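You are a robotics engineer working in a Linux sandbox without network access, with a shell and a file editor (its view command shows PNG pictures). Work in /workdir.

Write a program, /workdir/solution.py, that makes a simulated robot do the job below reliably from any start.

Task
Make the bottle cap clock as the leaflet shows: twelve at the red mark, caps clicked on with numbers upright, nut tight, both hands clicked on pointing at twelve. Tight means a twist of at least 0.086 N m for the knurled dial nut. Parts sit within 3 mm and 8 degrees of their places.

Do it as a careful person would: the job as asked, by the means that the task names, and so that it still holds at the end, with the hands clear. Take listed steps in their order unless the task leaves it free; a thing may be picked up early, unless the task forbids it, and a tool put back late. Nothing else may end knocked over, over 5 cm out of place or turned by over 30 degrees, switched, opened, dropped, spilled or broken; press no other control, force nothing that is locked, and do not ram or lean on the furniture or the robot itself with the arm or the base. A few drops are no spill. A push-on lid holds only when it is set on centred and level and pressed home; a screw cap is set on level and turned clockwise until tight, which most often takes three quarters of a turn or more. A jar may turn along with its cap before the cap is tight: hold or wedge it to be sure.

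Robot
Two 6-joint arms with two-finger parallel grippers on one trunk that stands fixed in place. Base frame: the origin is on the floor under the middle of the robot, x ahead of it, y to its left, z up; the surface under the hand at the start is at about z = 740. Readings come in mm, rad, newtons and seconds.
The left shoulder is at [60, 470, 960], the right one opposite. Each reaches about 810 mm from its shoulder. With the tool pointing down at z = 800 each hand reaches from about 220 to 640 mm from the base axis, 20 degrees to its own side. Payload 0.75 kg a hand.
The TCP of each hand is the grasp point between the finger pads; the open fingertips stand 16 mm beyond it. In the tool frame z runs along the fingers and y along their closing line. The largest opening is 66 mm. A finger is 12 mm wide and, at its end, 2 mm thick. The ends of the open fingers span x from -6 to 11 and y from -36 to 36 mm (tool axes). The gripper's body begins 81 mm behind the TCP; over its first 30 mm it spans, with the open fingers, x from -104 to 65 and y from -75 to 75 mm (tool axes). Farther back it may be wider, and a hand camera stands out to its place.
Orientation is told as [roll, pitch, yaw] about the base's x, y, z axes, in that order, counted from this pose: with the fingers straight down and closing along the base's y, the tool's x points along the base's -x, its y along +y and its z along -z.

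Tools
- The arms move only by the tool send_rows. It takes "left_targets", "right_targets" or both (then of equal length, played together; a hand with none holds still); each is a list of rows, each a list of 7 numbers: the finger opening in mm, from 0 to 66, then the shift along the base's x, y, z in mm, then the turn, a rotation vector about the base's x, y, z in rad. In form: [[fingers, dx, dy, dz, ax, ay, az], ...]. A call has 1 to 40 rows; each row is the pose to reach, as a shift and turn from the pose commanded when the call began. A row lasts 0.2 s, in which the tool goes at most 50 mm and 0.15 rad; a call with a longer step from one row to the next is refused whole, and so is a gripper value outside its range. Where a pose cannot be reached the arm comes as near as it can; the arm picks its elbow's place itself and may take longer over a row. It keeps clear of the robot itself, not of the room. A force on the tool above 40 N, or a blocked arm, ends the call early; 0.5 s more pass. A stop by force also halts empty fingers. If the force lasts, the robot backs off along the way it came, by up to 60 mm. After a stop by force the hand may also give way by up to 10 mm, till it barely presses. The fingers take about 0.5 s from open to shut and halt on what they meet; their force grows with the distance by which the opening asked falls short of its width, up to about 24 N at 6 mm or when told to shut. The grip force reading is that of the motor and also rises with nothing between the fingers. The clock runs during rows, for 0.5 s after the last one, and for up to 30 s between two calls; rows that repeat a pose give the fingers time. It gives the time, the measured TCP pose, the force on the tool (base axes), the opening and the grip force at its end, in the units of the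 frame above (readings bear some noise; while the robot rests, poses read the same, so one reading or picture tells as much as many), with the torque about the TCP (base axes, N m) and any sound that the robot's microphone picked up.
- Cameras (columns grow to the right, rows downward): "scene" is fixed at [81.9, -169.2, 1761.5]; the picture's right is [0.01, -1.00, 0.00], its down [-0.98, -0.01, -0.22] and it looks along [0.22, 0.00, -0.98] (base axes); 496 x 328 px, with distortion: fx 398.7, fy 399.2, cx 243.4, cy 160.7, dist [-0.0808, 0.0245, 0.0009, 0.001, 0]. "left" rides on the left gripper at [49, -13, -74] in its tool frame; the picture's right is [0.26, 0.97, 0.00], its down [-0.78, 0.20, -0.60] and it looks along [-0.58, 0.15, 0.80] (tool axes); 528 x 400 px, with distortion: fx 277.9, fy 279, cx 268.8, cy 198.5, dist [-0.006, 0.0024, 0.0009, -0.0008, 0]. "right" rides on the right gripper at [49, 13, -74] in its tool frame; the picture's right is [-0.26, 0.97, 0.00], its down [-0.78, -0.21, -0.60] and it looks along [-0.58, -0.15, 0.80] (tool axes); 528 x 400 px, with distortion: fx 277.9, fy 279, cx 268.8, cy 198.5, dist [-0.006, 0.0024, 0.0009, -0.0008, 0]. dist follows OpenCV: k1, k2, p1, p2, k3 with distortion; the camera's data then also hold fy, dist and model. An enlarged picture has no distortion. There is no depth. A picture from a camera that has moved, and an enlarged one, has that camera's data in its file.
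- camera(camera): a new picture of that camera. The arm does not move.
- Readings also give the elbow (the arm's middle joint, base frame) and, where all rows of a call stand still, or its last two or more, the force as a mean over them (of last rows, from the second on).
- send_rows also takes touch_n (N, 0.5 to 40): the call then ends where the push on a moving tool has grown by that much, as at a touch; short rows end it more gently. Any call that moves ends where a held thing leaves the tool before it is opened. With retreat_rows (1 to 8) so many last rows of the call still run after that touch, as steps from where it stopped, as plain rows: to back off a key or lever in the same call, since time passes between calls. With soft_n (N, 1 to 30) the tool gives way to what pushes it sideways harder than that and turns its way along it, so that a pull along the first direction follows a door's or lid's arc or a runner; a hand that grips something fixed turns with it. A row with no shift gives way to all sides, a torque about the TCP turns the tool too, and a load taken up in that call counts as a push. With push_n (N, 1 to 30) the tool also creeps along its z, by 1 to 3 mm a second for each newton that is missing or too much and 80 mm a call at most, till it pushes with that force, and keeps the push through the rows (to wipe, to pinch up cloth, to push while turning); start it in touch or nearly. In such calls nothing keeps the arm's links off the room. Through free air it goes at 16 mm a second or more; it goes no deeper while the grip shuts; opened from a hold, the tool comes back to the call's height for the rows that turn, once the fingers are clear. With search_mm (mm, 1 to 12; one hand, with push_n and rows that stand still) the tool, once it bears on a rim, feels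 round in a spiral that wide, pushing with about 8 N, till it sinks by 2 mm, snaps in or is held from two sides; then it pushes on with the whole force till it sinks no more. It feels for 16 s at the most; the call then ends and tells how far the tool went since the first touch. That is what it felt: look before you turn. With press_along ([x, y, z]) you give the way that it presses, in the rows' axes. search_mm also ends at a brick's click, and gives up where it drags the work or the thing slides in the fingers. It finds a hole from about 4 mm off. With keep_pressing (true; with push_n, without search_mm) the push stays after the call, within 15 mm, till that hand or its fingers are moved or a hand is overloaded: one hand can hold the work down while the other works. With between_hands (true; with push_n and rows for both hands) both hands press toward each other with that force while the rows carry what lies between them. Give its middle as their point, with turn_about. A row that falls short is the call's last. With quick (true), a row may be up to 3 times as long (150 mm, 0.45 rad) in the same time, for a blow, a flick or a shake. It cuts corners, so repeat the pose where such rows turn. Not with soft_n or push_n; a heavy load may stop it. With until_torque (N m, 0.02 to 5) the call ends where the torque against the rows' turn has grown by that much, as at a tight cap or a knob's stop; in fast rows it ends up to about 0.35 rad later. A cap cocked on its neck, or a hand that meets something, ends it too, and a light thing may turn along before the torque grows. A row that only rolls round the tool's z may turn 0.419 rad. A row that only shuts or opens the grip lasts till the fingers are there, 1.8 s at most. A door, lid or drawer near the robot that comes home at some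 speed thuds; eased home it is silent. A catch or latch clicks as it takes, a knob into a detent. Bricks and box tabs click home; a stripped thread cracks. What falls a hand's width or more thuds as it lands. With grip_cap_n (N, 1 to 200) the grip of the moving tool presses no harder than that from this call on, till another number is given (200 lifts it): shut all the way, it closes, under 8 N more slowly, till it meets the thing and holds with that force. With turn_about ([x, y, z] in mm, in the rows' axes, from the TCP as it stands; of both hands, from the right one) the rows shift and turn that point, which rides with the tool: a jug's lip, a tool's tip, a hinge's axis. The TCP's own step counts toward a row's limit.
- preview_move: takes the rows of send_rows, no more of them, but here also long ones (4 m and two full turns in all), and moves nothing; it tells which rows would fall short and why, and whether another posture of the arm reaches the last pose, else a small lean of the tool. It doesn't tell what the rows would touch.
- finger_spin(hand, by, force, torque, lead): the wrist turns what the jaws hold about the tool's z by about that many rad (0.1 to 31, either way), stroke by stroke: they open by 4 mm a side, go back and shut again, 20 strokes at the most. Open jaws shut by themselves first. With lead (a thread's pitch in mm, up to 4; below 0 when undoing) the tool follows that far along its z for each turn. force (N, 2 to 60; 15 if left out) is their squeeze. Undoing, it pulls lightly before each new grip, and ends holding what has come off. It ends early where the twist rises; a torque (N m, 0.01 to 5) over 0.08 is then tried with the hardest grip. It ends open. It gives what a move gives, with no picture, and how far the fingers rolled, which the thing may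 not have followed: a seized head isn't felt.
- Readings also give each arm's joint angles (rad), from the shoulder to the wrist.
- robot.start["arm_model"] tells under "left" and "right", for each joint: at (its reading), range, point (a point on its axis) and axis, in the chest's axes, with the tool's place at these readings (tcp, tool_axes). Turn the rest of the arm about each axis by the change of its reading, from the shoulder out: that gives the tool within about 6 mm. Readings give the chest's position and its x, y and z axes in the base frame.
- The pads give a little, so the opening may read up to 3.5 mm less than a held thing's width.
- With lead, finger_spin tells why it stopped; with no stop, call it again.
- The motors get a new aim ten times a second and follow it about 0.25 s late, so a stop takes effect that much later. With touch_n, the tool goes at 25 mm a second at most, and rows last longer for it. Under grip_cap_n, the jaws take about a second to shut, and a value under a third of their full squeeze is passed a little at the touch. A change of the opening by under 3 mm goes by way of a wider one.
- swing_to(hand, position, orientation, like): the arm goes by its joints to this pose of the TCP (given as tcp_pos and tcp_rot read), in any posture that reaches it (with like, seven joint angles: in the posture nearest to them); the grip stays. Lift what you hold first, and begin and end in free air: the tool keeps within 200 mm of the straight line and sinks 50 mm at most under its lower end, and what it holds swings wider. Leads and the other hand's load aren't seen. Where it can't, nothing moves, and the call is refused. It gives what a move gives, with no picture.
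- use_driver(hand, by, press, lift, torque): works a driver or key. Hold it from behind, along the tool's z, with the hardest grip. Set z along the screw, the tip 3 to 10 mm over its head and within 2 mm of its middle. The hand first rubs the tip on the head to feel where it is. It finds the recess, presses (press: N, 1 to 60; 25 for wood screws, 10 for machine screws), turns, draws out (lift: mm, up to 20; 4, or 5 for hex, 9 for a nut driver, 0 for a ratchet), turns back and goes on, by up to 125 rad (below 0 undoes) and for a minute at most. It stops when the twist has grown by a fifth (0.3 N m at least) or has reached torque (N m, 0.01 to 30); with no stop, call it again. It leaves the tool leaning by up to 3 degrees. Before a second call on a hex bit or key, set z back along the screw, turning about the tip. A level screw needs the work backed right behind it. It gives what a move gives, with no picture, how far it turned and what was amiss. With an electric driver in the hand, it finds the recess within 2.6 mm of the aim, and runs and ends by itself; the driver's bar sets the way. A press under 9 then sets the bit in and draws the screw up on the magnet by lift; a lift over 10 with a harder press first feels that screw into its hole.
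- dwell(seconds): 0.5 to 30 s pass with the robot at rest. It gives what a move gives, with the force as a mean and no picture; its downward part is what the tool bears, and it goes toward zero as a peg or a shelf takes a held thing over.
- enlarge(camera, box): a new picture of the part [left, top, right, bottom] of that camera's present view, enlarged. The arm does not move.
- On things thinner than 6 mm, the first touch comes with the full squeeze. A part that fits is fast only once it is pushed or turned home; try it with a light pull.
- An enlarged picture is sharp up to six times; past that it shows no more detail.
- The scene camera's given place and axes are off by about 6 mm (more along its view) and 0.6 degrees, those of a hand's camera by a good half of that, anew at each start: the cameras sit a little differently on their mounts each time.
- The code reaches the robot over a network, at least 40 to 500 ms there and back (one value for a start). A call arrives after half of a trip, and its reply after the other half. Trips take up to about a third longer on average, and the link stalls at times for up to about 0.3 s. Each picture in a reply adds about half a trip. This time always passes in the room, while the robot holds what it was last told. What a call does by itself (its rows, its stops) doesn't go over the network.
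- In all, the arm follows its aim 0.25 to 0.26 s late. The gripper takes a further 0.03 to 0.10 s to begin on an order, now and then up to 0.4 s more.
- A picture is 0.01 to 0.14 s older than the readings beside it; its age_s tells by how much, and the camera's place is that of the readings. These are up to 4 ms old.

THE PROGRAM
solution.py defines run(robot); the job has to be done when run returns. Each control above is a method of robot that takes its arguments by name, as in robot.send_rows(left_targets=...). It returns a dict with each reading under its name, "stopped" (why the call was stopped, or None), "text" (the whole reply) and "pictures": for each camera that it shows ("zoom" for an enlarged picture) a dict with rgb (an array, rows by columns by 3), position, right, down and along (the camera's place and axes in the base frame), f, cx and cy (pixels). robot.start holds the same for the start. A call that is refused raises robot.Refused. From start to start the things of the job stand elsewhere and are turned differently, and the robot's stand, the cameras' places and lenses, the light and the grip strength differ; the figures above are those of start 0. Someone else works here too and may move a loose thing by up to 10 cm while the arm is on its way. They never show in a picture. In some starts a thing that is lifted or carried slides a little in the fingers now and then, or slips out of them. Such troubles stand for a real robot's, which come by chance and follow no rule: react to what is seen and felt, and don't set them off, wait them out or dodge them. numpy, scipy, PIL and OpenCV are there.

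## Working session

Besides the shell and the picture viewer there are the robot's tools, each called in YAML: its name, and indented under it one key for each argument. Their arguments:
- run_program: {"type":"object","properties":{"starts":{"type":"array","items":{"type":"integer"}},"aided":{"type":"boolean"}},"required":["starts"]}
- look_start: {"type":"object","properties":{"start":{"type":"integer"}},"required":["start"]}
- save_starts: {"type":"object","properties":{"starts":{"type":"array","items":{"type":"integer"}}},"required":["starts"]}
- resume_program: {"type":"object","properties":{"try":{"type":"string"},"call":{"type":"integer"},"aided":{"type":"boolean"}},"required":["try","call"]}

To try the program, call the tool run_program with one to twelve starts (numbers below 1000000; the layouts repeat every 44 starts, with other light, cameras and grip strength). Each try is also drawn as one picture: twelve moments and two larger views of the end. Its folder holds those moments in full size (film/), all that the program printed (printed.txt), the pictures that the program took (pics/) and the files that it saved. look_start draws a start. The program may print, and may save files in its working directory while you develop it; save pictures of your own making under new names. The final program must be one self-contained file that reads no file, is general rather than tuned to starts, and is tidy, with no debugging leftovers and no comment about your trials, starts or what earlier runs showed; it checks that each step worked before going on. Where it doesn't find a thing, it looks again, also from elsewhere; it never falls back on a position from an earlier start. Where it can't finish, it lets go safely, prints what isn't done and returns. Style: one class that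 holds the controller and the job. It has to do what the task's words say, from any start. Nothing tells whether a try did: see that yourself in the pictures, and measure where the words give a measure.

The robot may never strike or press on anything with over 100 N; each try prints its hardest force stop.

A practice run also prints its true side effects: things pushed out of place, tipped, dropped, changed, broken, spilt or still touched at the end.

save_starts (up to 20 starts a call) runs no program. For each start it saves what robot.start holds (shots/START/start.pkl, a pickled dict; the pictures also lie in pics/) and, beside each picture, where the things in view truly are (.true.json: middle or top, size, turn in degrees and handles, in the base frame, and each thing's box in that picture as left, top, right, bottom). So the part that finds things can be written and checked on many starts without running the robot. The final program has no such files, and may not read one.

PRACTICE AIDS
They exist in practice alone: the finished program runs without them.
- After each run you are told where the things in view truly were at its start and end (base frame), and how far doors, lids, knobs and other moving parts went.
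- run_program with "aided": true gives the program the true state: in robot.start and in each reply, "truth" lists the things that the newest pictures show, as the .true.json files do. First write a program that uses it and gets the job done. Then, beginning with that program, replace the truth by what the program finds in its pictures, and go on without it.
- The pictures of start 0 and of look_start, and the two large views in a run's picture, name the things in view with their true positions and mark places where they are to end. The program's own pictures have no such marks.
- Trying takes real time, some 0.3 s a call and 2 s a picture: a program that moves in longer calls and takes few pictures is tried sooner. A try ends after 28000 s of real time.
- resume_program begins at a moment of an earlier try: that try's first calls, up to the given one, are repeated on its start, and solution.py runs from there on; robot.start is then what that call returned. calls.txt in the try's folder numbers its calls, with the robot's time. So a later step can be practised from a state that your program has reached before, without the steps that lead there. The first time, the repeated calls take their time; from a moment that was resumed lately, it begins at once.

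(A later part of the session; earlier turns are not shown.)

```bash
cd /workdir && sed -n 1,330p src/60_job.py
```

```text
    # ---- finding the dial and the parts

    def go_to_view(self, place, turn_by=0, arms=None):
        """Takes the arm that is most at ease to where it overlooks a place. None if neither can."""
        views = []
        for arm in arms or self.arms:
            away = place - arm.shoulder
            for lean in (-0.3, -0.1, 0.1, 0.3):
                goal = tool_pose(place, np.arctan2(away[1], away[0]) + turn_by * (lean < 0.2), lean, VIEW_POINT)
                views.append((self.strain(arm, goal), lean + size(away) / 1000, goal, arm))
        strain, _, goal, arm = min(views, key=lambda view: view[0] + view[1])
        if strain > 1:
            return None
        self.travel(arm, goal, opening=None if arm.part else 66)
        return arm

    def find_dial(self, arms=None):
        """Overlooks the dial where it was, or else seeks it all over the table. Gives the arm that has seen it."""
        last = self.dial()[:3, 3]
        spots = [np.array([x, y, last[2]]) for x in (330, 440, 540) for y in (-300, -170, -50, 70, 200)]
        for spot in [last] + sorted(spots, key=lambda spot: size(spot - last)):
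            for turn_by in (0, 1):
                arm = self.go_to_view(spot, turn_by, arms)
                if arm and self.see_dial(arm) is not None:
                    return arm
        raise Setback("the dial is nowhere to be seen")

    def calibrate(self, arm):
        """Learns an arm's errors from pictures of the dial in many postures."""
        before = self.estimate.copy(), self.covariance.copy()
        for least in (6, 5, 4, 3):
            self.estimate, self.covariance = before[0].copy(), before[1].copy()
            arm.sights, fingers_seen, self.dial_known = [], 0, False
            self.find_dial([arm])
            away = (self.dial()[:3, 3] - arm.shoulder) * [1, 1, 0]
            heading = np.arctan2(away[1], away[0])
            for turn_by, lean, back, height in ((0, 0, 30, 90), (-1.3, 0, 20, 80), (1.3, 0, 20, 80), (0, 0.5, 50, 70),
                                                (0.6, 0.5, 40, 60), (-0.6, 0.5, 40, 60), (2.2 * arm.side, 0, 40, 70),
                                                (0, -0.2, 70, 70), (0, 0.2, 0, 60), (0, 0, 30, 45)):
                goals = [tool_pose(self.dial()[:3, 3] - away / size(away) * (back + more) + UP * height,
                                   heading + turn_by, lean, TIP) for more in range(0, 180, 20)]
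                goal = next((goal for goal in goals if self.strain(arm, goal) < 1), None)
                if goal is not None:
                    self.travel(arm, goal, opening=40)
                    if turn_by == 0 and lean == 0 or not fingers_seen:
                        fingers_seen += self.learn_from_fingers(arm)
                    self.see_dial(arm)
            misfits = [size(self.dial_misfit(arm, *sight)[:3]) for sight in arm.sights]
            debug('calibrated', arm.name, fingers_seen, np.round(misfits, 1), self.estimate[DIAL])
            if fingers_seen and len(misfits) >= least and sorted(misfits)[-2] < 2:
                arm.calibrated, arm.sights = True, []
                return
        raise Setback(f"the {arm.name} arm's pictures of the dial do not agree")

    def survey(self, parts, near=None):
        """Looks over the table, nearest to a place first, until it has seen these parts. Each time from another side."""
        middle, turns = self.dial()[:3, 3], np.roll([0, 1.2, -1.2], -self.surveys)
        self.surveys += 1
        views = [(middle + [x, y, POST_TOP], turns[0]) for xs in ((-5, -75), (60, -130))
                 for y in (240, -230, -310, 320, 130, -130, 0) for x in xs]
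        if near is not None:
            views.sort(key=lambda view: size(view[0][:2] - near[:2]))
            views[:0] = [(np.array([*near[:2], middle[2]]), angle) for angle in turns]
        for spot, angle in views:
            if arm := self.go_to_view(spot, angle):
                self.identify(arm, spot)
                debug('survey', arm.name, spot, [part.name for part in parts if part.pose is None])
            if all(part.pose is not None for part in parts):
                return

    def identify(self, arm, spot):
        """Enlarges whatever looks like a missing part in the hand's picture, and notes the parts it finds."""
        view = self.look(arm)
        debug(None, view=view, arm=arm)
        camera, dial = self.camera(arm, view), self.dial()[:3, 3]
        missing = [part for part in self.parts if not part.done and part.pose is None]
        for (kind, colour), one in {(part.kind, part.colour): part for part in missing}.items():
            alike = [part for part in self.parts if not part.done and (part.kind, part.colour) == (kind, colour)]
            least = LIKENESS[kind] - 0.12 * (one.lost_at is not None)
            for on_dial in (False, True):
                level = pose([*spot[:2], dial[2] + (one.height if on_dial else POST_TOP)])
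                for frame in spot_part(view, one, invert(camera) @ level, 170, 8, least):
                    guess = camera @ frame
                    past_rim = size(guess[:2, 3] - dial[:2]) - DIAL_RADIUS
                    if (past_rim < 5 if on_dial else past_rim > -15) and any(
                            part.pose is None for part in alike) and not self.is_taken(guess, colour):
                        self.read_part(arm, alike, guess)

    def is_taken(self, guess, colour):
        """Whether a part of this colour is known to lie at a place."""
        places = [self.place_of(part) for part in self.parts if part.colour == colour and (part.hour or not part.done)]
        return any(size(place[:2, 3] - guess[:2, 3]) < 12 for place in places if place is not None)

    def place_of(self, part):
        return self.dial() @ part.seat if part.done else part.pose

    def read_part(self, arm, alike, guess):
        """Tells from an enlarged picture which of some like parts lies at a place, if any.

        One that went missing may lie aslant or overturned.
        """
        part = alike[0]
        view = self.look(arm, apply(guess, hull_of(part)), 14 if part.kind == "hand" else 7)
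        camera = self.camera(arm, view)
        frame, reach, turned, ways = invert(camera) @ guess, 6, np.pi, [np.eye(4)]
        lost = [part for part in alike if part.pose is None and part.lost_at is not None]
        if part.kind == "hand":
            middle = hull_of(part)[:, 0].max() - 20
            reach, turned, ways = 16, 0.15, [np.eye(4), pose([middle, 0, 0], about_z(np.pi))]
            ways += [way @ FLIP for way in ways if lost]
        rounds = [(alike, ways), (lost, [way @ tilt for way in ways for tilt in TILTS])]
        if part.hour:
            rounds.append((lost, [way @ tilt @ FLIP for way in ways for tilt in [np.eye(4)] + TILTS]))
        for parts, ways in rounds:
            spreads = [(3, 5, 0.1 if part.hour or part.lost_at is not None else 0.005) for part in parts]
            fits = [(fit, part) for part, spread in zip(parts, spreads) for way in ways
                    if (fit := seek_part(view, part, frame @ way, reach, turned, spread))
                    and MAT - 10 < (camera @ fit.frame)[2, 3] - self.dial()[2, 3] < 35]
            if fits:
                fit, part = max(fits, key=lambda entry: entry[0].share)
                self.note(part, camera @ fit.frame, camera[:3, 3])
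                debug('found', part.name, part.pose[:3, 3], lean_of(part.pose), view=view, arm=arm, part=part, fit=fit, expected=guess)
                return
        debug(None, view=view, arm=arm, part=part, expected=guess)

    def note(self, part, seen, eye=None):
        """Notes where a part lies. Off its stand it is taken to rest on the dial or the mat if it nearly does.

        `eye` is the camera's place if it was seen from afar, which leaves its distance unsure.
        """
        side = upper_side(seen)
        top = seen @ side
        if lean_of(top) < 0.1:
            top = pose(top[:3, 3], about_z(yaw_of(top)))
        if part.lost_at is not None:
            floor, things = self.floor_under(part, top), self.obstacles(part)
            room = top[2, 3] - part.height * top[2, 2] - part.radius * size(top[2, :2]) - floor
            ray = UP if eye is None else (eye - top[:3, 3]) / (eye - top[:3, 3])[2]
            resting = pose(-room * ray) @ top
            gaps = gaps_between(cylinders_of(part, resting, part.radius), things[things[:, 3] > floor + 1])
            if -10 < room < (10 if eye is not None and gaps.min(initial=0) > -2 else 3):
                top = resting
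        part.pose = top @ side
        if part.stand is None and part.lost_at is None:
            part.stand = part.pose

    def lose(self, part, near):
        part.pose, part.lost_at, part.fell = None, near, True

    def floor_under(self, part, where):
        """The height of the surface under a place, of those that are wider than a part."""
        things = self.obstacles(part)
        under = ((np.linalg.norm(things[:, :2] - where[:2, 3], axis=1) < things[:, 2])
                 & (things[:, 2] > part.radius + 2) & (things[:, 3] < where[2, 3] + 5))
        return things[under, 3].max(initial=self.dial()[2, 3] + MAT)

    def see_part(self, arm, part, expected, reach, turned, spread):
        """A part's pose from an enlarged picture of where it is expected, or None.

        The two sides of a clock hand look nearly alike; one that has fallen may show the other.
        """
        view = self.look(arm, apply(expected, hull_of(part)), reach + 2)
        camera = self.camera(arm, view)
        frame = invert(camera) @ expected
        fit = fit_part(view, part, frame, spread)
        if fit is None or fit.share < 0.75:
            other = seek_part(view, part, frame, reach + 3, turned, (spread[0], 2 * spread[1], min(4 * spread[2], 0.2)))
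            fit = other if fit is None or other and other.share > fit.share + 0.05 else fit
        if part.kind == "hand" and part.fell and expected is part.pose:
            other = seek_part(view, part, frame @ FLIP, reach + 3, turned, (2, 2, 0.1))
            debug('  sides', fit and fit.share, other and other.share)
            fit = other if fit is None or other and other.share > fit.share + 0.04 else fit
        debug(None, view=view, arm=arm, part=part, fit=fit, expected=expected)
        return fit and camera @ fit.frame

    # ---- choosing grips

    def obstacles(self, but):
        """What stands on the table, as upright cylinders: x, y, radius and top."""
        x, y, z = self.dial()[:3, 3]
        mat = z + MAT if but.pose is None else min(z + MAT, but.pose[2, 3] - but.height)
        things = [(x, y, 1000, mat), (x, y, DIAL_RADIUS, z), (x, y, 4, z + 9), (x, y, 1.7, z + 21.5)]
        for part in self.parts:
            if part.hour and part is not but:
                things.append((*apply(self.dial(), peg_place(part.hour))[:2], PEG_RADIUS, z + PEG_HEIGHT))
            if part is not but and self.place_of(part) is not None:
                things.extend(cylinders_of(part, self.place_of(part), part.radius))
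            if part.stand is not None:
                things.extend(stand_of(part))
        return np.array(things)

    def crowding(self, arm, tool, opening, things):
        """How hard a tool pose is: under 1 if the arm reaches it and nothing is in the way."""
        strain = max(self.strain(arm, tool), self.strain(arm, raised(tool, 25)))
        if strain >= 1:
            return strain
        points = apply(tool, gripper_points(opening, self.mount(arm)))
        things = things[things[:, 3] > points[:, 2].min() + 1.5]
        gaps = np.maximum(np.linalg.norm(points[:, None, :2] - things[:, :2], axis=2) - things[:, 2],
                          points[:, 2:] - things[:, 3])
        return max(strain, (5 - gaps.min(initial=5)) / 4)

    def grip_depth(self, part):
        """How far down the fingertips take a part as it lies, and whether they then touch what it lies on."""
        top = part.pose @ upper_side(part.pose)
        room = max(top[2, 3] - self.floor_under(part, top) - 8 * lean_of(top), part.height)
        depth = 4.5 if is_overturned(part.pose) else part.depth
        return min(depth, room), room < depth + 1

    def fit_fingers(self, arm, part, grip, things):
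        """The crowding and the opening of the fingers round a part as it lies. Less play counts as harder."""
        for play in PLAYS:
            opening = width_at(part, grip) + play
            crowding = self.crowding(arm, part.pose @ grip, opening, things)
            if crowding < 1:
                return crowding + (play < PLAYS[0]), opening
        return np.inf, opening

    def grips(self, part, most_lean, anywhere):
        """The ways to take a part as it lies, each with a cost. Only with `anywhere` also by a clock hand's blade."""
        side, depth = upper_side(part.pose), self.grip_depth(part)[0]
        ways = [(0, 0, heading) for heading in np.arange(24) * np.pi / 12]
        if part.kind == "hand":
            ways = [(2 * abs(skew), 0, end + skew) for end in (0, np.pi) for skew in np.arange(-3, 4) * 0.15]
            ways += [(0.5 + 0.01 * abs(along - 25), along, end)
                     for end in (0, np.pi) for along in part.widths if along and anywhere]
        depths = [depth] + [depth - 1.7] * int(depth > 4.2 and lean_of(part.pose @ side) > 0.05)
        return [(cost + 1.5 * abs(lean) + 0.4 * (depth - deep), heading,
                 side @ pose([along, 0, 0]) @ grip_for(deep, heading, lean))
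                for lean in LEANS if lean <= most_lean for cost, along, heading in ways for deep in depths]

    def plan(self, part, targets, most_lean=0.6, anywhere=False):
        """The easiest arm, grip and target for carrying a part. None if there is none.

        `targets` are pairs of a cost and a pose, the cheapest first.
        """
        things, yaw, best = self.obstacles(part), yaw_of(part.pose @ upper_side(part.pose)), (np.inf, None)
        for (base, heading, grip), arm in product(self.grips(part, most_lean, anywhere), self.arms):
            base += 0.05 * abs(wrap(yaw + heading + 0.5 * arm.side))
            if base + targets[0][0] >= best[0]:
                continue
            at_pick, opening = self.fit_fingers(arm, part, grip, things)
            for cost, target in targets:
                if base + cost + at_pick >= best[0]:
                    break
                there = self.crowding(arm, raised(target @ grip, part.heights[-1]), width_at(part, grip) + PLAYS[0], things)
                if there < 1 and base + cost + max(at_pick, there) < best[0]:
                    best = base + cost + max(at_pick, there), (arm, grip, target)
        return best[1]

    def plan_press(self, part):
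        """The easiest arm and tool pose for pressing on a part's top. None if there is none."""
        things, presses = self.obstacles(part), []
        for lean, arm, heading in product(LEANS[:-1], self.arms, np.arange(24) * np.pi / 12):
            goal = part.pose @ grip_for(0, heading, lean)
            crowding = self.crowding(arm, goal, PRESS_OPENING, things)
            if crowding < 1:
                roll = wrap(yaw_of(part.pose) + heading + 0.5 * arm.side)
                presses.append((crowding + 1.5 * abs(lean) + 0.05 * abs(roll), (arm, goal)))
        return min(presses, key=lambda press: press[0], default=(0, None))[1]

    def lay_cost(self, where):
        """How unhandy a pose on the dial is: turned from twelve, or far from one of the arms."""
        far = max(size(where[:2, 3] - arm.shoulder[:2]) for arm in self.arms)
        return 3 * abs(wrap(yaw_of(where) - yaw_of(self.dial()))) + far / 30

    def has_room(self, part, where, things):
        """Whether a pose lies flat on the dial's face, with room for the fingers round the part's middle."""
        dial, body = self.dial(), cylinders_of(part, where, part.radius)
        gaps = gaps_between(body, things[things[:, 3] > dial[2, 3] + 1]).min(1)
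        return (abs(body[0, 3] - dial[2, 3] - part.height) < 2 and size(body[0, :2] - dial[:2, 3]) < PEG_RING
                and gaps[0] > 13 and gaps.min() > 3)

    def room_on_dial(self, part):
        """Poses in which a part can lie on the dial's face, each with its cost, the cheapest first."""
        things = self.obstacles(part)
        rings = (0.48, 0.36, 0.6) if part.kind == "hand" else (0.48,)
        angles = (0, 0.4, -0.4, 0.8, -0.8, 1.3, -1.3, 2, -2, 2.6, -2.6, np.pi)
        places = [self.dial() @ pose(peg_place(hour) * ring + part.height * UP, about_z(angle))
                  for ring, hour, angle in product(rings, range(2, 11), angles)]
        return sorted(((self.lay_cost(place), place) for place in places if self.has_room(part, place, things)),
                      key=lambda entry: entry[0])

    def free_place(self, arm, part, grip):
        """Where an arm can lay a part on the dial's face, with a grip from the side that is to be up. Or None."""
        things, opening = self.obstacles(part), width_at(part, grip) + PLAYS[0]
        return next((room for _, room in self.room_on_dial(part)
                     if self.crowding(arm, raised(room @ grip, 4), opening, things) < 0.8), None)

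    def plan_meeting(self, part, giver, first, taker):
        """The pose in which one hand holds a part out with a first grip, and the other's grip. Or None.

        The other takes it crosswise, or at the far end of a blade, and has to be able to lay it down.
        """
        def unease(arm, tool):
            q = self.joints_for(arm, tool)
            return np.inf if q is None else max(abs(q[3]) / 2.9, abs(q[5]) / 2.7, 0.4 / max(q[4], 0.01), q[4] / 2.1,
                                                q[1] / 1.15)

        along = max(part.widths, key=lambda along: abs(along - apply(first, TIP)[0]))
        heading = np.arctan2(first[1, 1], first[0, 1]) if along == 0 else 0
        meetings = []
        for lean, side in product((0.35, 0.55), (0, np.pi)):
            grip = pose([along, 0, 0]) @ grip_for(8.4, heading + side, lean)
            if self.free_place(taker, part, grip) is not None:
                places = [pose(MEETING, turn([-taker.side * tilt, 0, 0]) @ about_z(roll))
                          for tilt, roll in product((1.1, 1.3, 1.5), np.arange(12) * np.pi / 6)]
                meetings += [(max(unease(giver, place @ first), unease(taker, place @ grip), 0.55 + 0.6 * lean),
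                              place, grip) for place in places]
        worst, place, grip = min(meetings, key=lambda meeting: meeting[0], default=(np.inf, None, None))
        debug('  meeting', worst)
        return (place, grip) if worst < 1 else None

    # ---- handling a part

    def approach(self, arm, part, grip, opening):
        """Brings the fingers round a part that lies at its pose, looking at it on the way."""
        self.travel(arm, drawn_back(part.pose, grip, 22), opening=max(width_at(part, grip) + 21, 40))
        for height, reach in ((22, 8), (0, 2)):
            tilted = lean_of(part.pose @ upper_side(part.pose)) > 0.05
            seen = self.see_part(arm, part, part.pose, reach, 0.3, (2, 3 if height else 1, 0.1 if tilted else 0.02))
            if seen is None and height:
                self.lose(part, part.pose[:3, 3])
                raise Setback(f"the {part.name} is not where it was")
            if seen is not None:
                debug('  seen', height, seen[:3, 3] - part.pose[:3, 3], lean_of(seen))
                tilt = lean_of(invert(part.pose) @ seen)
                self.note(part, seen)
                if tilt > 0.2:
                    raise Setback(f"the {part.name} has tipped")
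```

```bash
cd /workdir && sed -n 331,660p src/60_job.py
```

```text
            self.close_in(arm, part.pose, grip, opening if height else None, 1.2 if self.grip_depth(part)[1] else -0.2)
        debug('  at grip', self.gap(arm, part.pose @ grip, TIP))

    def close_in(self, arm, where, grip, opening, short):
        """Brings the tool to just short of a grip: from afar if an opening is given, else the last little way."""
        goal, axes = drawn_back(where, grip, short), where[:3, :3]
        if opening:
            self.glide(arm, drawn_back(where, grip, 10), opening=opening)
            self.settle(arm, drawn_back(where, grip, 10), TIP, 1.5, 2, axes)
            self.glide(arm, goal, speed=30)
        self.settle(arm, goal, TIP, *((1.5, 1.5) if opening else (0.7, 0.7)), axes)

    def grasp(self, arm, part, where, down=0):
        """Shuts the fingers on a part that has a pose between them."""
        held = invert(self.tool(arm)) @ where
        self.set_fingers(arm, 0, down)
        debug('  width', arm.width)
        if not (-2.2 if part.hour else -3.6) < arm.width - width_at(part, invert(held)) < 1.5:
            raise Setback(f"the fingers did not close well on the {part.name}")
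        arm.part, arm.held = part, held

    def pick(self, arm, part, grip):
        """Takes a part from where it lies. If it lies flat, the fingertips go right down to the surface."""
        things = self.obstacles(part)
        opening = self.fit_fingers(arm, part, grip, things)[1] + 0.5
        roomy = self.crowding(arm, part.pose @ grip, opening + 15, things) < 1
        self.approach(arm, part, grip, opening + 7 * roomy)
        flat = self.grip_depth(part)[1]
        if flat:
            self.glide(arm, raised(part.pose @ grip, -2.5 if part.kind == "washer" else -1.2), speed=15, free=False)
            debug('  touch', self.gap(arm, part.pose @ grip, TIP))
        self.grasp(arm, part, part.pose, 4 * flat)
        arm.taken_from, part.pose, part.presses = part.pose, None, 0

    def see_held(self, arm):
        """Measures anew how the part lies between the fingers. False if it cannot be made out."""
        part, before = arm.part, arm.held
        spread = (1.5, 1, 0.05) if part.hour else (1.5, 0.3, 0.02)
        seen = self.see_part(arm, part, self.tool(arm) @ before, 3, 0.4, spread)
        if seen is not None:
            arm.held = invert(self.tool(arm)) @ seen
        debug('  held', arm.width, seen is not None, (invert(before) @ arm.held)[:3, 3], turn_vector((invert(before) @ arm.held)[:3, :3]) * 57.3)
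        return seen is not None

    def line_up(self, arm, target):
        """Brings the held part just over a pose in the dial's frame. Gives the tool's pose for setting it there."""
        part = arm.part
        for _ in range(4):
            goal, seen = self.dial() @ target @ invert(arm.held), False
            if self.crowding(arm, raised(goal, part.heights[-1]), 2 * part.radius + 7, self.obstacles(part)) > 1.3:
                raise Setback(f"the {part.name} cannot be brought to its place with this grip")
            self.travel(arm, raised(goal, part.heights[0] + 9))
            for across, upward in ((1.5, 1.5), (0.6 if part.hour else 0.3, 1.2)):
                dial = self.see_dial(arm)
                if dial is None or size(self.gap(arm, dial @ target @ invert(arm.held), TIP)[:2]) > 10:
                    self.find_dial([arm])
                    break
                debug('  dial', dial[:3, 3] - self.dial()[:3, 3])
                seen |= self.see_held(arm)
                goal, point = dial @ target @ invert(arm.held), apply(arm.held, -UP * part.height)
                self.settle(arm, raised(goal, part.heights[0] + 2.5), point, across, upward)
            else:
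                debug('  hover', self.gap(arm, goal, point))
                if not seen:
                    raise Setback(f"the {part.name} lies askew between the fingers")
                return goal, point
        raise Setback("the dial cannot be made out from close by")

    def sink(self, arm, goal, point, enough, feel=False):
        """Lowers the tool lightly until it is `enough` over a pose or meets something. Gives the height left.

        With `feel` it seeks a way on where it is held up.
        """
        height, misses = self.gap(arm, goal, point)[2], 0
        while height > enough and misses <= (3 if feel else 1):
            if misses and feel:
                self.circle_round(arm, goal, point, 0.6 * misses)
            self.glide(arm, raised(goal, max(self.gap(arm, goal, point)[2] - 4, -1.5)), speed=15, free=False)
            before, height = height, self.gap(arm, goal, point)[2]
            misses = misses + 1 if height > before - 0.7 else 0
            debug('   down', self.gap(arm, goal, point))
        return height

    def circle_round(self, arm, goal, point, radius):
        """Rubs a point of the tool round its goal with the wrist alone, bearing down lightly."""
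        angles = np.arange(21) * np.pi / 4
        radii = radius * np.minimum(1, np.minimum(angles, angles[-1] - angles) / 2)
        shifts = np.c_[radii * np.cos(angles), radii * np.sin(angles)] - self.gap(arm, goal, point)[:2]
        slope = jacobian(arm, arm.q, point)
        steps = np.zeros((len(angles), 6))
        steps[:, 3:5] = np.linalg.solve(slope[:2, 3:5], shifts.T).T
        down = np.linalg.solve(slope, [0, 0, -3, 0, 0, 0])
        lead = np.clip(np.diff(steps, axis=0, prepend=0) / 0.001, -1, 1) + np.sign(down) * [0, 1, 1, 0, 0, 0]
        self.send(arm, self.aim(arm, arm.q) + down + steps + lead * arm.band)
        debug('   felt', radius, self.gap(arm, goal, point))

    def push(self, arm, part, goal, point, forces):
        """Presses down over a tool pose with ever more force, until the part is heard to click."""
        for force in forces:
            if part.clicked:
                return
            q = self.joints_for(arm, raised(goal, self.gap(arm, goal, point)[2]))
            self.send(arm, [self.aim(arm, arm.q if q is None else q) + self.load(arm, -UP * force, point)] * 3)
            debug('   push', force, self.gap(arm, goal, point))

    def let_go(self, arm):
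        """Opens the fingers without pulling at what they hold, and draws them up."""
        part, arm.part = arm.part, None
        part.pose, part.lost_at = self.tool(arm) @ arm.held, apply(self.tool(arm), TIP)
        self.set_fingers(arm, width_at(part, invert(arm.held)) + 8, 2.5)
        self.glide(arm, raised(self.tool(arm), 24), speed=60, free=False)

    def set_down(self, arm, where):
        """Lays the held part on whatever is at a pose."""
        part = arm.part
        self.travel(arm, raised(where @ invert(arm.held), 12))
        self.see_held(arm)
        goal, point = where @ invert(arm.held), apply(arm.held, -UP * part.height / 2)
        self.settle(arm, raised(goal, 6), point, 1, 1.5)
        self.sink(arm, goal, point, 0.5)
        self.let_go(arm)
        self.note(part, pose([*part.pose[:2, 3], where[2, 3]], part.pose[:3, :3]))

    def lay_aside(self, arm):
        """Lays the held part back where it came from, but a cap or what has fallen rather on the dial's face."""
        part, place = arm.part, arm.taken_from
        if part.hour or part.fell:
            with suppress(Setback):
                self.find_dial([arm])
                side = FLIP if arm.held[2, 2] > 0 else np.eye(4)
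                room = self.free_place(arm, part, side @ invert(arm.held))
                place = place if room is None else room @ side
        if self.holds(arm):
            self.set_down(arm, place)

    def put_on(self, arm, target):
        """Sets the held part onto its peg or the shaft. A clock hand is pushed home before it is let go."""
        part = arm.part
        for _ in range(3):
            goal, point = self.line_up(arm, target)
            part.clicked = False
            if self.sink(arm, goal, point, part.heights[-1], feel=not part.hour) < part.heights[1]:
                break
        else:
            raise Setback(f"the {part.name} does not go on")
        if part.kind == "hand":
            self.push(arm, part, goal, point, (5, 9, 13))
        self.let_go(arm)

    def press_home(self, part):
        """Presses on a part's top with the fingertips. Gives the arm."""
        plan = self.plan_press(part)
        if plan is None:
            self.bring_dial([part], urgent=True)
            raise Setback(f"no finger reaches the {part.name}")
        arm, goal = plan
        point = apply(invert(goal), part.pose[:3, 3])
        self.travel(arm, raised(goal, 14), opening=PRESS_OPENING)
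        self.settle(arm, raised(goal, 9 if part.name == "hour hand" else 4), point, 0.7, 1.5)
        self.sink(arm, goal, point, 0.5)
        self.push(arm, part, goal, point, (8, 14, 20, 26))
        part.presses += 1
        self.glide(arm, raised(goal, 24), speed=60, free=False)
        self.set_fingers(arm, 44)
        return arm

    def misplacement(self, arm, part):
        """Sees where a part lies, and gives its pose relative to its seat. None if it is not near there."""
        height = part.pose[2, 3] - (self.dial() @ part.seat)[2, 3] if part.kind == "nut" else 0
        for turn_by in (0.5, -0.5, None):
            dial = self.see_dial(arm)
            if dial is not None:
                seen = self.see_part(arm, part, raised(dial @ part.seat, height), 4, 0.4, (2, 2, 0.04))
                if seen is not None:
                    error = invert(dial @ part.seat) @ seen
                    part.pose = self.dial() @ part.seat @ error
                    debug('  result', error[:3, 3], turn_vector(error[:3, :3]) * 57.3, part.clicked)
                    return error
            if turn_by is not None:
                arm = self.go_to_view((self.dial() @ part.seat)[:3, 3] - 25 * UP, turn_by) or arm
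        self.dial_known = False
        self.lose(part, (self.dial() @ part.seat)[:3, 3])
        return None

    def turn_over(self, part):
        """One hand takes an overturned part and holds it out to the other, which lays it down the right way up."""
        plan = self.plan(part, [(0, raised(part.pose, 30))], anywhere=True)
        meeting = None
        if plan is not None:
            giver, first, _ = plan
            taker = next(arm for arm in self.arms if arm is not giver)
            meeting = self.plan_meeting(part, giver, first, taker)
        if meeting is None:
            self.bring_dial([part], urgent=True)
            raise Setback(f"the hands cannot turn the {part.name} over")
        where, grip = meeting
        debug('turn over', part.name, giver.name)
        self.pick(giver, part, first)
        self.rise(giver)
        self.see_held(giver)
        self.glide(giver, raised(self.tool(giver), 70), where @ invert(giver.held))
        self.settle(giver, where @ invert(giver.held), TIP, 3, 3)
        taker.parked, where = False, self.tool(giver) @ giver.held
        self.glide(taker, drawn_back(where, grip, 110), opening=56)
        for back, reach, spread in ((50, 20, (3, 6, 0.06)), (22, 8, (2, 3, 0.04)), (0, 3, (2, 1, 0.02))):
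            if back:
                self.glide(taker, drawn_back(where, grip, back), speed=80)
            else:
                self.close_in(taker, where, grip, width_at(part, grip) + (11 if part.hour else 18), 0)
            seen = self.see_part(taker, part, where, reach, np.pi if part.hour and back == 50 else 0.3, spread)
            debug('  off', seen is not None and (self.tool(giver) @ giver.held)[:3, 3] - seen[:3, 3])
            if seen is not None:
                grip = pose(rotation=about_z(-yaw_of(invert(where) @ seen) * (part.kind != "hand"))) @ grip
                where = seen
        self.close_in(taker, where, grip, None, 0)
        self.grasp(taker, part, where)
        taker.taken_from, giver.part = giver.taken_from @ FLIP, None
        self.back_off(giver)
        self.lay_aside(taker)

    def back_off(self, arm):
        """Opens an empty hand and draws it out from whatever is between its fingers."""
        self.set_fingers(arm, max(arm.width + 10, 30))
        if size(self.tool(arm)[:3, 3] - MEETING) < 75:
            self.glide(arm, self.tool(arm) @ pose(-70 * UP), speed=60)
        self.rise(arm)

    def twist_on(self, arm, idle, step):
        """Turns the gripped nut through one stroke of the wrist. Gives the twist that it has taken.

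        `idle` collects the torque readings of a nut that runs freely.
        """
        start, width = arm.q, arm.width
        middle = apply(forward(arm, start)[0], NUT_POINT)
        command = self.aim(arm, start) + self.load(arm, -6 * UP, NUT_POINT)
        q, twist, most = start, 0, 0
        while q[5] < STROKE - 0.01 and twist < NUT_TWIST:
            angle = min(STROKE - q[5], step if twist < 0.06 else max(0.06, (NUT_TWIST + 0.01 - twist) / NUT_RISE))
            rows, count = [], int(angle / 0.13) + 1
            for _ in range(count):
                last, q = q, q + [0, 0, 0, 0, 0, angle / count]
                drift = middle - apply(forward(arm, q)[0], NUT_POINT)
                q[3:5] += np.linalg.solve(jacobian(arm, q, NUT_POINT)[:2, 3:5], drift[:2])
                rows.append(command + q - start + np.clip((q - last) / 0.001, -1, 1) * arm.band)
            torques = []
            while not torques or len(torques) < 4 and torques[0] - np.median(idle) > 0.05:
                self.send(arm, rows[-1:] if torques else rows + rows[-1:])
                torques.append(self.reply[f"{arm.name}_torque"][2])
            twist = np.mean(torques) - np.median(idle)
            most = max(most, twist if len(torques) > 1 else 0)
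            idle.append(torques[0])
            debug('   twist', q[5], twist, arm.width, apply(forward(arm, arm.q)[0], NUT_POINT) - middle)
            if width - arm.width > 1.5 or size((apply(forward(arm, arm.q)[0], NUT_POINT) - middle)[:2]) > 2.5:
                break
        return most

    def tighten(self, nut):
        """Screws the nut down stroke by stroke, until it has taken the twist that makes it tight."""
        def grip(arm, roll):
            away = nut.pose[:3, 3] - arm.shoulder
            goal = tool_pose(nut.pose[:3, 3] - UP * nut.depth, np.arctan2(away[1], away[0]) - roll, 0, NUT_POINT)
            return invert(nut.pose) @ goal

        def strain(arm):
            return self.strain(arm, nut.pose @ grip(arm, 0))

        nut.pose = pose(nut.pose[:3, 3])
        self.bring_dial([nut], UPRIGHT_REACH, urgent=min(map(strain, self.arms)) > 1)
        arm = min(self.arms, key=strain)
        if strain(arm) > 1.2:
            raise Setback("no hand can stand upright over the nut")
        self.approach(arm, nut, grip(arm, -STROKE), 29)
        idle, slips = [0.05], 0
        for stroke in range(24):
            height = nut.pose[2, 3] - (self.dial() @ nut.seat)[2, 3]
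            if stroke > 9 and height > 4:
                nut.presses = 2
                raise Setback("the nut does not take the thread")
            self.set_fingers(arm, 0)
            if arm.width < 17:
                raise Setback("the fingers did not close well on the nut")
            twist = self.twist_on(arm, idle, 1.3 if height > 2.5 else 0.35)
            debug(' stroke', height, twist, np.median(idle))
            self.set_fingers(arm, 30, 2.5)
            slips += twist > TIGHT + 0.012
            if height < 2.2 and (twist >= NUT_TWIST or slips >= 3):
                self.dial_known = False
                self.rise(arm)
                return
            self.follow(arm, np.linspace(arm.q, np.r_[arm.q[:5], -STROKE], 8)[1:], free=False)
            seen = self.see_part(arm, nut, raised(nut.pose, -0.5), 4, 0, (2, 1, 0.01))
            if seen is None:
                raise Setback("the nut is not to be seen between the fingers")
            self.drawn += seen[:2, 3] - nut.pose[:2, 3]
            self.estimate[DIAL_PLACE[:2]], nut.pose = seen[:2, 3], pose(seen[:3, 3])
            self.settle(arm, nut.pose @ grip(arm, -STROKE), NUT_POINT, 0.6, 0.9)
        raise Setback("the nut does not get tight")

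    def move_dial(self, place):
        """Draws the dial by its pin to another place. False if no hand can."""
        pin = self.pin
        pin.pose = self.dial() @ pin.seat
        plan = self.plan(pin, [(0, pose([*place, pin.pose[2, 3]], pin.pose[:3, :3]))], 0.8)
        if plan is None:
            return False
        arm, grip, target = plan
        self.travel(arm, raised(pin.pose @ grip, 12), opening=24)
        dial = self.see_dial(arm)
        if dial is None or size(dial[:2, 3] - pin.pose[:2, 3]) > 15:
            raise Setback("the dial is not where it was")
        goal = pose(dial[:3, 3] - pin.pose[:3, 3] + pin.seat[:3, 3]) @ pin.pose @ grip
        self.glide(arm, goal, speed=40)
        self.settle(arm, goal, TIP, 1, 1)
        self.set_fingers(arm, 0)
        start = self.tool(arm)
        if arm.width > 0.5:
            self.glide(arm, pose(target[:3, 3] - pin.pose[:3, 3]) @ start, speed=25, free=False)
        debug('  dragged', arm.width, self.tool(arm)[:3, 3] - start[:3, 3])
        self.drawn += self.gap(arm, start, TIP)[:2]
        self.shift_dial(pose(self.gap(arm, start, TIP)) @ self.dial())
        self.set_fingers(arm, 24)
        self.dial_known = False
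        self.find_dial([arm])
        return True
```

```bash
cd /workdir && cat src/70_steps.py; cat dev/dbg.py dev/full.py; cat dev/t25.py
```

```text
    # ---- the job

    def bring_dial(self, parts, reach=EASY_REACH, urgent=False):
        """Draws the dial to where it covers none of these parts and their seats are within a reach.

        Unless that is urgent, it has to gain much. For the hands it goes back toward its own place.
        True if the dial was moved.
        """
        dial, shoulders = self.dial(), np.array([arm.shoulder[:2] for arm in self.arms])
        here, gap, reach = dial[:2, 3], 16 + 16 * urgent, reach - 25 * urgent
        home, homing = here - self.drawn, 4 if parts[0].kind == "hand" and not urgent else 0.3
        lying = [part for part in self.parts if not part.done and part.pose is not None and not self.is_on_dial(part.pose)]
        solid = np.array([part.stand[:2, 3] for part in self.parts if part.stand is not None]
                         + [part.pose[:2, 3] for part in lying] + [here + 1000])
        wanted = [(place[:2], part.radius) for part in parts if any(part is other for other in lying)
                  for place in cylinders_of(part, part.pose, 0)[::3]]
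        for part in parts if urgent else []:
            if part.pose is None:
                way = (min(solid - here, key=size) if part.lost_at is None else part.lost_at[:2] - here) + 1e-6
                wanted.append((here + way * min(1, DIAL_RADIUS / size(way)), part.radius))

        def trouble(middle):
            excess = [max(DIAL_RADIUS + radius + gap - size(middle - place), 0) for place, radius in wanted]
            for part in parts:
                reaches = np.linalg.norm(middle + (dial[:3, :3] @ part.seat[:3, 3])[:2] - shoulders, axis=1)
                if not part.hour and any(part is other for other in lying):
                    reaches = reaches[np.linalg.norm(part.pose[:2, 3] - shoulders, axis=1).argmin()]
                excess.append(max(reaches.min() - reach, 0))
            return 3 * size(excess) + 0.1 * size(middle - here) + homing * max(size(middle - home) - 38, 0)

        def is_free(middle):
            distances = np.linalg.norm(np.linspace(here, middle, 6)[:, None] - solid, axis=2)
            return (size(middle - home) <= max(DIAL_LEEWAY + 20 * urgent, size(here - home))
                    and min(self.nearest_x, here[0]) <= middle[0] <= max(home[0], here[0])
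                    and (distances >= np.minimum(distances[0], STAND_GAP)).all())

        shifts = np.arange(-100, 101, 5)
        best = min(filter(is_free, (here + shift for shift in product(shifts, shifts))), key=trouble)
        debug('bring', here, best, trouble(here), trouble(best), urgent)
        return trouble(best) < trouble(here) - (5 if urgent else 40) and self.move_dial(best)

    def hand_over(self, part):
        """Lays a part on the dial's face, from where it is easier to carry on. False if that gains nothing."""
        dial, handy = self.dial(), self.has_room(part, part.pose, self.obstacles(part))
        targets = [(cost, place) for cost, place in self.room_on_dial(part)
                   if not handy or cost < self.lay_cost(part.pose) - 0.5]
        plan = targets and self.plan(part, targets, anywhere=True)
        if not plan:
            return False
        arm, grip, target = plan
        debug('hand over', part.name, arm.name, lean_of(grip @ pose(rotation=TOOL_DOWN)), np.degrees(yaw_of(target)))
        self.pick(arm, part, grip)
        self.find_dial([arm])
        self.set_down(arm, self.dial() @ invert(dial) @ target)
        return True

    def carry(self, part):
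        """Carries a part toward its seat. Gives its pose relative to the seat if it has been put there."""
        seats = [part.seat @ pose(rotation=about_z(k * np.pi / 6)) for k in range(12 if is_round(part) else 1)]
        plan = self.plan(part, [(0, self.dial() @ seat) for seat in seats])
        if plan is None:
            if part.hour and self.hand_over(part) or self.bring_dial([part], urgent=True) or self.hand_over(part):
                return None
            self.lose(part, part.pose[:3, 3])
            raise Setback(f"no arm can carry the {part.name} to its place")
        arm, grip, target = plan
        debug('plan', part.name, arm.name, lean_of(grip @ pose(rotation=TOOL_DOWN)), np.degrees(yaw_of(part.pose @ grip @ pose(rotation=TOOL_DOWN))))
        target = invert(self.dial()) @ target
        self.pick(arm, part, grip)
        self.put_on(arm, target)
        return self.misplacement(arm, part)

    def advance(self, part):
        """Takes the next steps with a part. True once it is seen, and heard or felt, to be fast in its place."""
        if self.reply["time"] > TIME_LIMIT:
            raise Setback("it takes too long")
        if not self.dial_known:
            self.find_dial()
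        if part.pose is None:
            self.survey([part], part.lost_at)
        if part.pose is None:
            self.bring_dial([part], urgent=True)
            raise Setback(f"the {part.name} is nowhere to be seen")
        if is_overturned(part.pose):
            self.turn_over(part)
            return False
        error = invert(self.dial() @ part.seat) @ part.pose
        if not is_near_seat(part, error) or part.presses >= 2 and not part.clicked:
            error = self.carry(part)
            if is_near_seat(part, error) and part.kind == "nut" and part.fell and error[2, 3] < 3:
                part.pose = part.pose @ FLIP     # it has slid past the thread
                return False
        if is_near_seat(part, error) and part.kind == "nut":
            self.tighten(part)
            return True
        if is_near_seat(part, error) and not is_fast(part, error):
            error = self.misplacement(self.press_home(part), part)
            if is_near_seat(part, error) and part.kind == "hand" and part.fell and part.presses >= 2 and not part.clicked:
                part.pose = part.pose @ FLIP     # it does not catch this way up
        return is_fast(part, error)

    def recover(self):
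        """Empties the hands and lifts them after a setback."""
        self.dial_known = False
        for arm in sorted(self.arms, key=self.holds):
            for _ in range(2):
                with suppress(Setback):
                    if self.holds(arm):
                        self.lay_aside(arm)
            if arm.part:
                self.lose(arm.part, apply(self.tool(arm), TIP))
                arm.part = None
            if not arm.parked:
                self.back_off(arm)

    def persist(self, step, *arguments):
        """Repeats a step until it tells that it is done, starting afresh after each setback."""
        reason = None
        for _ in range(14):
            try:
                if reason:
                    self.recover()
                reason = None
                if step(*arguments):
                    return
            except (Setback, self.robot.Refused) as setback:
                reason = Setback(setback)
                debug('SETBACK', setback)
        raise reason or Setback(f"the {self.in_work.name} does not stay in its place")

    def prepare(self):
        """Gets to know the arms' errors, the dial and the parts."""
        for arm in self.arms:
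            self.park(arm)
        for arm in reversed(self.arms):
            if not arm.calibrated:
                self.calibrate(arm)
        self.survey(self.parts)
        rows = sorted(part.pose[0, 3] for part in self.parts if part.hour and part.pose is not None)
        self.nearest_x = rows[2] + 8 if len(rows) > 8 else self.dial()[0, 3]
        return True

    def make_room(self, part):
        """Brings the dial to where the remaining parts of this kind are easy to put on."""
        if not self.dial_known:
            self.find_dial()
        self.bring_dial([other for other in self.parts if not other.done and other.kind == part.kind])
        return True

    def assemble(self, part):
        self.in_work = part
        self.persist(self.make_room, part)
        self.persist(self.advance, part)
        part.done = True

    def inspect(self):
        """Looks over the finished clock. A part that has left its place counts as not done."""
        self.dial_known = False
        self.find_dial()
        for part in self.parts:
            if part.hour or part is self.parts[-1]:
                arm = self.go_to_view(self.place_of(part)[:3, 3] - 25 * UP) if part.done else None
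                if arm:
                    part.done = is_fast(part, self.misplacement(arm, part))
        return True

    def withdraw(self):
        """Lets go of everything and takes both hands clear."""
        self.recover()
        for arm in self.arms:
            self.park(arm)
        return True

    def build(self):
        try:
            self.persist(self.prepare)
            for _ in range(2):
                if undone := [part for part in self.parts if not part.done]:
                    for part in undone:
                        self.assemble(part)
                    self.persist(self.inspect)
        except Setback as reason:
            print(f"Stopped, because {reason}.")
        with suppress(Setback):
            self.persist(self.withdraw)
        undone = [part.name for part in self.parts if not part.done]
        print(f"Not done: {', '.join(undone)}." if undone else "The clock is made.")


def run(robot):
    ClockBuilder(robot).build()

import pickle, time as _time, os
np.set_printoptions(precision=2,suppress=True,linewidth=200)
LOUD=('SETBACK','END'); LOG=[]; SPY=None; OUT=open('trace.txt','w',buffering=1)
def say(*a,loud=False):
    print(*a,file=OUT)
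    if loud: print(*a)
def debug(tag,*a,view=None,arm=None,part=None,fit=None,**kw):
    if tag is not None: say(f'{SPY.t:.0f}s #{SPY.n}',tag,*[round(float(x),2) if isinstance(x,float) else x for x in a],loud=tag in LOUD)
    if view is not None:
        c=SPY.c; pic=dict(SPY.pic); pic['rgb']=cv2.imencode('.png',pic['rgb'])[1]
        LOG.append(dict(tag=tag or ('part' if part else 'survey'),n=SPY.n,pic=pic,C=c.camera(arm,view),mount=c.mount(arm),D=c.dial(),width=arm.width,arm=arm.name,name=part and part.name,F=fit and fit.frame,counts=fit and fit.counts,**kw))
class Spy:
    def __init__(s,rb): s.rb=rb; s.start=rb.start; s.Refused=rb.Refused; s.n=0; s.pic=None; s.t=0; s.truth=None; s.replies=[]; s.c=None
    def __getattr__(s,name):
        def call(**kw):
            r=getattr(s.rb,name)(**kw); s.n+=1; s.t=r.get('time',s.t)
            if r.get('pictures'): s.pic=list(r['pictures'].values())[0]
            if r.get('truth'): s.truth=r['truth']
            s.replies.append((name,{k:v for k,v in kw.items()},{k:v for k,v in r.items() if k not in('pictures','truth')}))
            ex=[l for l in r['text'].split('\n') if not l.startswith(('left_','right_','chest','time','taken','stops so far')) and 'joints allow' not in l and 'of its own' not in l]
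            if (ex or r['stopped']): say(f'  [{s.n}] {name}',ex)
            return r
        return call
def snapshot(c):
    d={k:v for k,v in c.__dict__.items() if k not in('robot','reply')}; outs=[p.outline for p in c.parts]
    for p in c.parts: p.outline=None
    pickle.dump(d,open(f'state_{SPY.n}.pkl','wb'))
    for p,o in zip(c.parts,outs): p.outline=o
def restore(rb,run,n):
    c=ClockBuilder.__new__(ClockBuilder); c.__dict__.update(pickle.load(open(f'/workdir/runs/{run}/state_{n}.pkl','rb'))); c.robot=rb; rb.n=n
    for p,f in zip(c.parts,make_parts()):
        for k,v in f.__dict__.items():
            if k not in('pose','done','stand','lost_at','presses','clicked'): setattr(p,k,v)
    c.pin.heights=(0,0,0)
    return c
_assemble=ClockBuilder.assemble
def _asm(c,part):
    snapshot(c); debug('=====',part.name); _assemble(c,part)
ClockBuilder.assemble=_asm
RESUME=None
def run(robot):
    global SPY
    SPY=rb=Spy(robot); rb.c=c=restore(rb,*RESUME) if RESUME else ClockBuilder(rb)
    try: body(c,rb)
    finally: pickle.dump(LOG,open('log.pkl','wb')); pickle.dump(rb.replies,open('replies.pkl','wb'))
def body(c,rb): c.build()
# sag of the joints against the command
import sys; sys.path.insert(0,'/workdir')
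import pickle,glob
from solution import *
np.set_printoptions(precision=4,suppress=True,linewidth=200)
st=pickle.load(open('shots/0/start.pkl','rb'))
arms={n:make_arm(n,st['arm_model'][n],np.array(st['chest position'])) for n in('left','right')}
for f in sorted(glob.glob(f'runs/{sys.argv[1]}*/replies.pkl')):
    R=pickle.load(open(f,'rb')); cmd={}; data={'left':[],'right':[]}; lastq={}
    for n,kw,r in R:
        if n=='swing_to': cmd[kw['hand']]=pose(kw['position'],Rotation.from_euler('xyz',kw['orientation']).as_matrix()@TOOL_DOWN)
        elif n=='send_rows':
            h='left' if 'left_targets' in kw else 'right'; rows=kw[h+'_targets']
            if r['stopped']: cmd.pop(h,None)
            if h not in cmd: continue
            row=np.array(rows[-1]); cmd[h]=pose(cmd[h][:3,3]+row[1:4],turn(row[4:])@cmd[h][:3,:3])
            a=arms[h]; q=np.array(r[h+'_joint angles'])[TURNING_JOINTS]*a.signs; qc=backward(a,cmd[h])
            if len(rows)>9 and qc is not None and h in lastq and np.abs(q-qc).max()<.1: data[h].append(np.r_[q-qc,weight_on_joints(a,q),np.sign(q-lastq[h])])
            lastq[h]=q
    for h,d in data.items():
        d=np.array(d); out=[]
        for j in (1,2,3,4):
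            A=np.c_[np.ones(len(d)),d[:,6+j]]; c=np.linalg.lstsq(A,d[:,j],rcond=None)[0]; c1=d[:,6+j]@d[:,j]/(d[:,6+j]@d[:,6+j])
            out.append(f'j{j} w{d[:,6+j].mean():.2f} c{c[0]:.4f} s{c[1]/SAG[j]:.2f} only{c1/SAG[j]:.2f} r{np.std(d[:,j]-A@c):.4f}')
        print(f[14:17],h[0],len(d),' | '.join(out))
```

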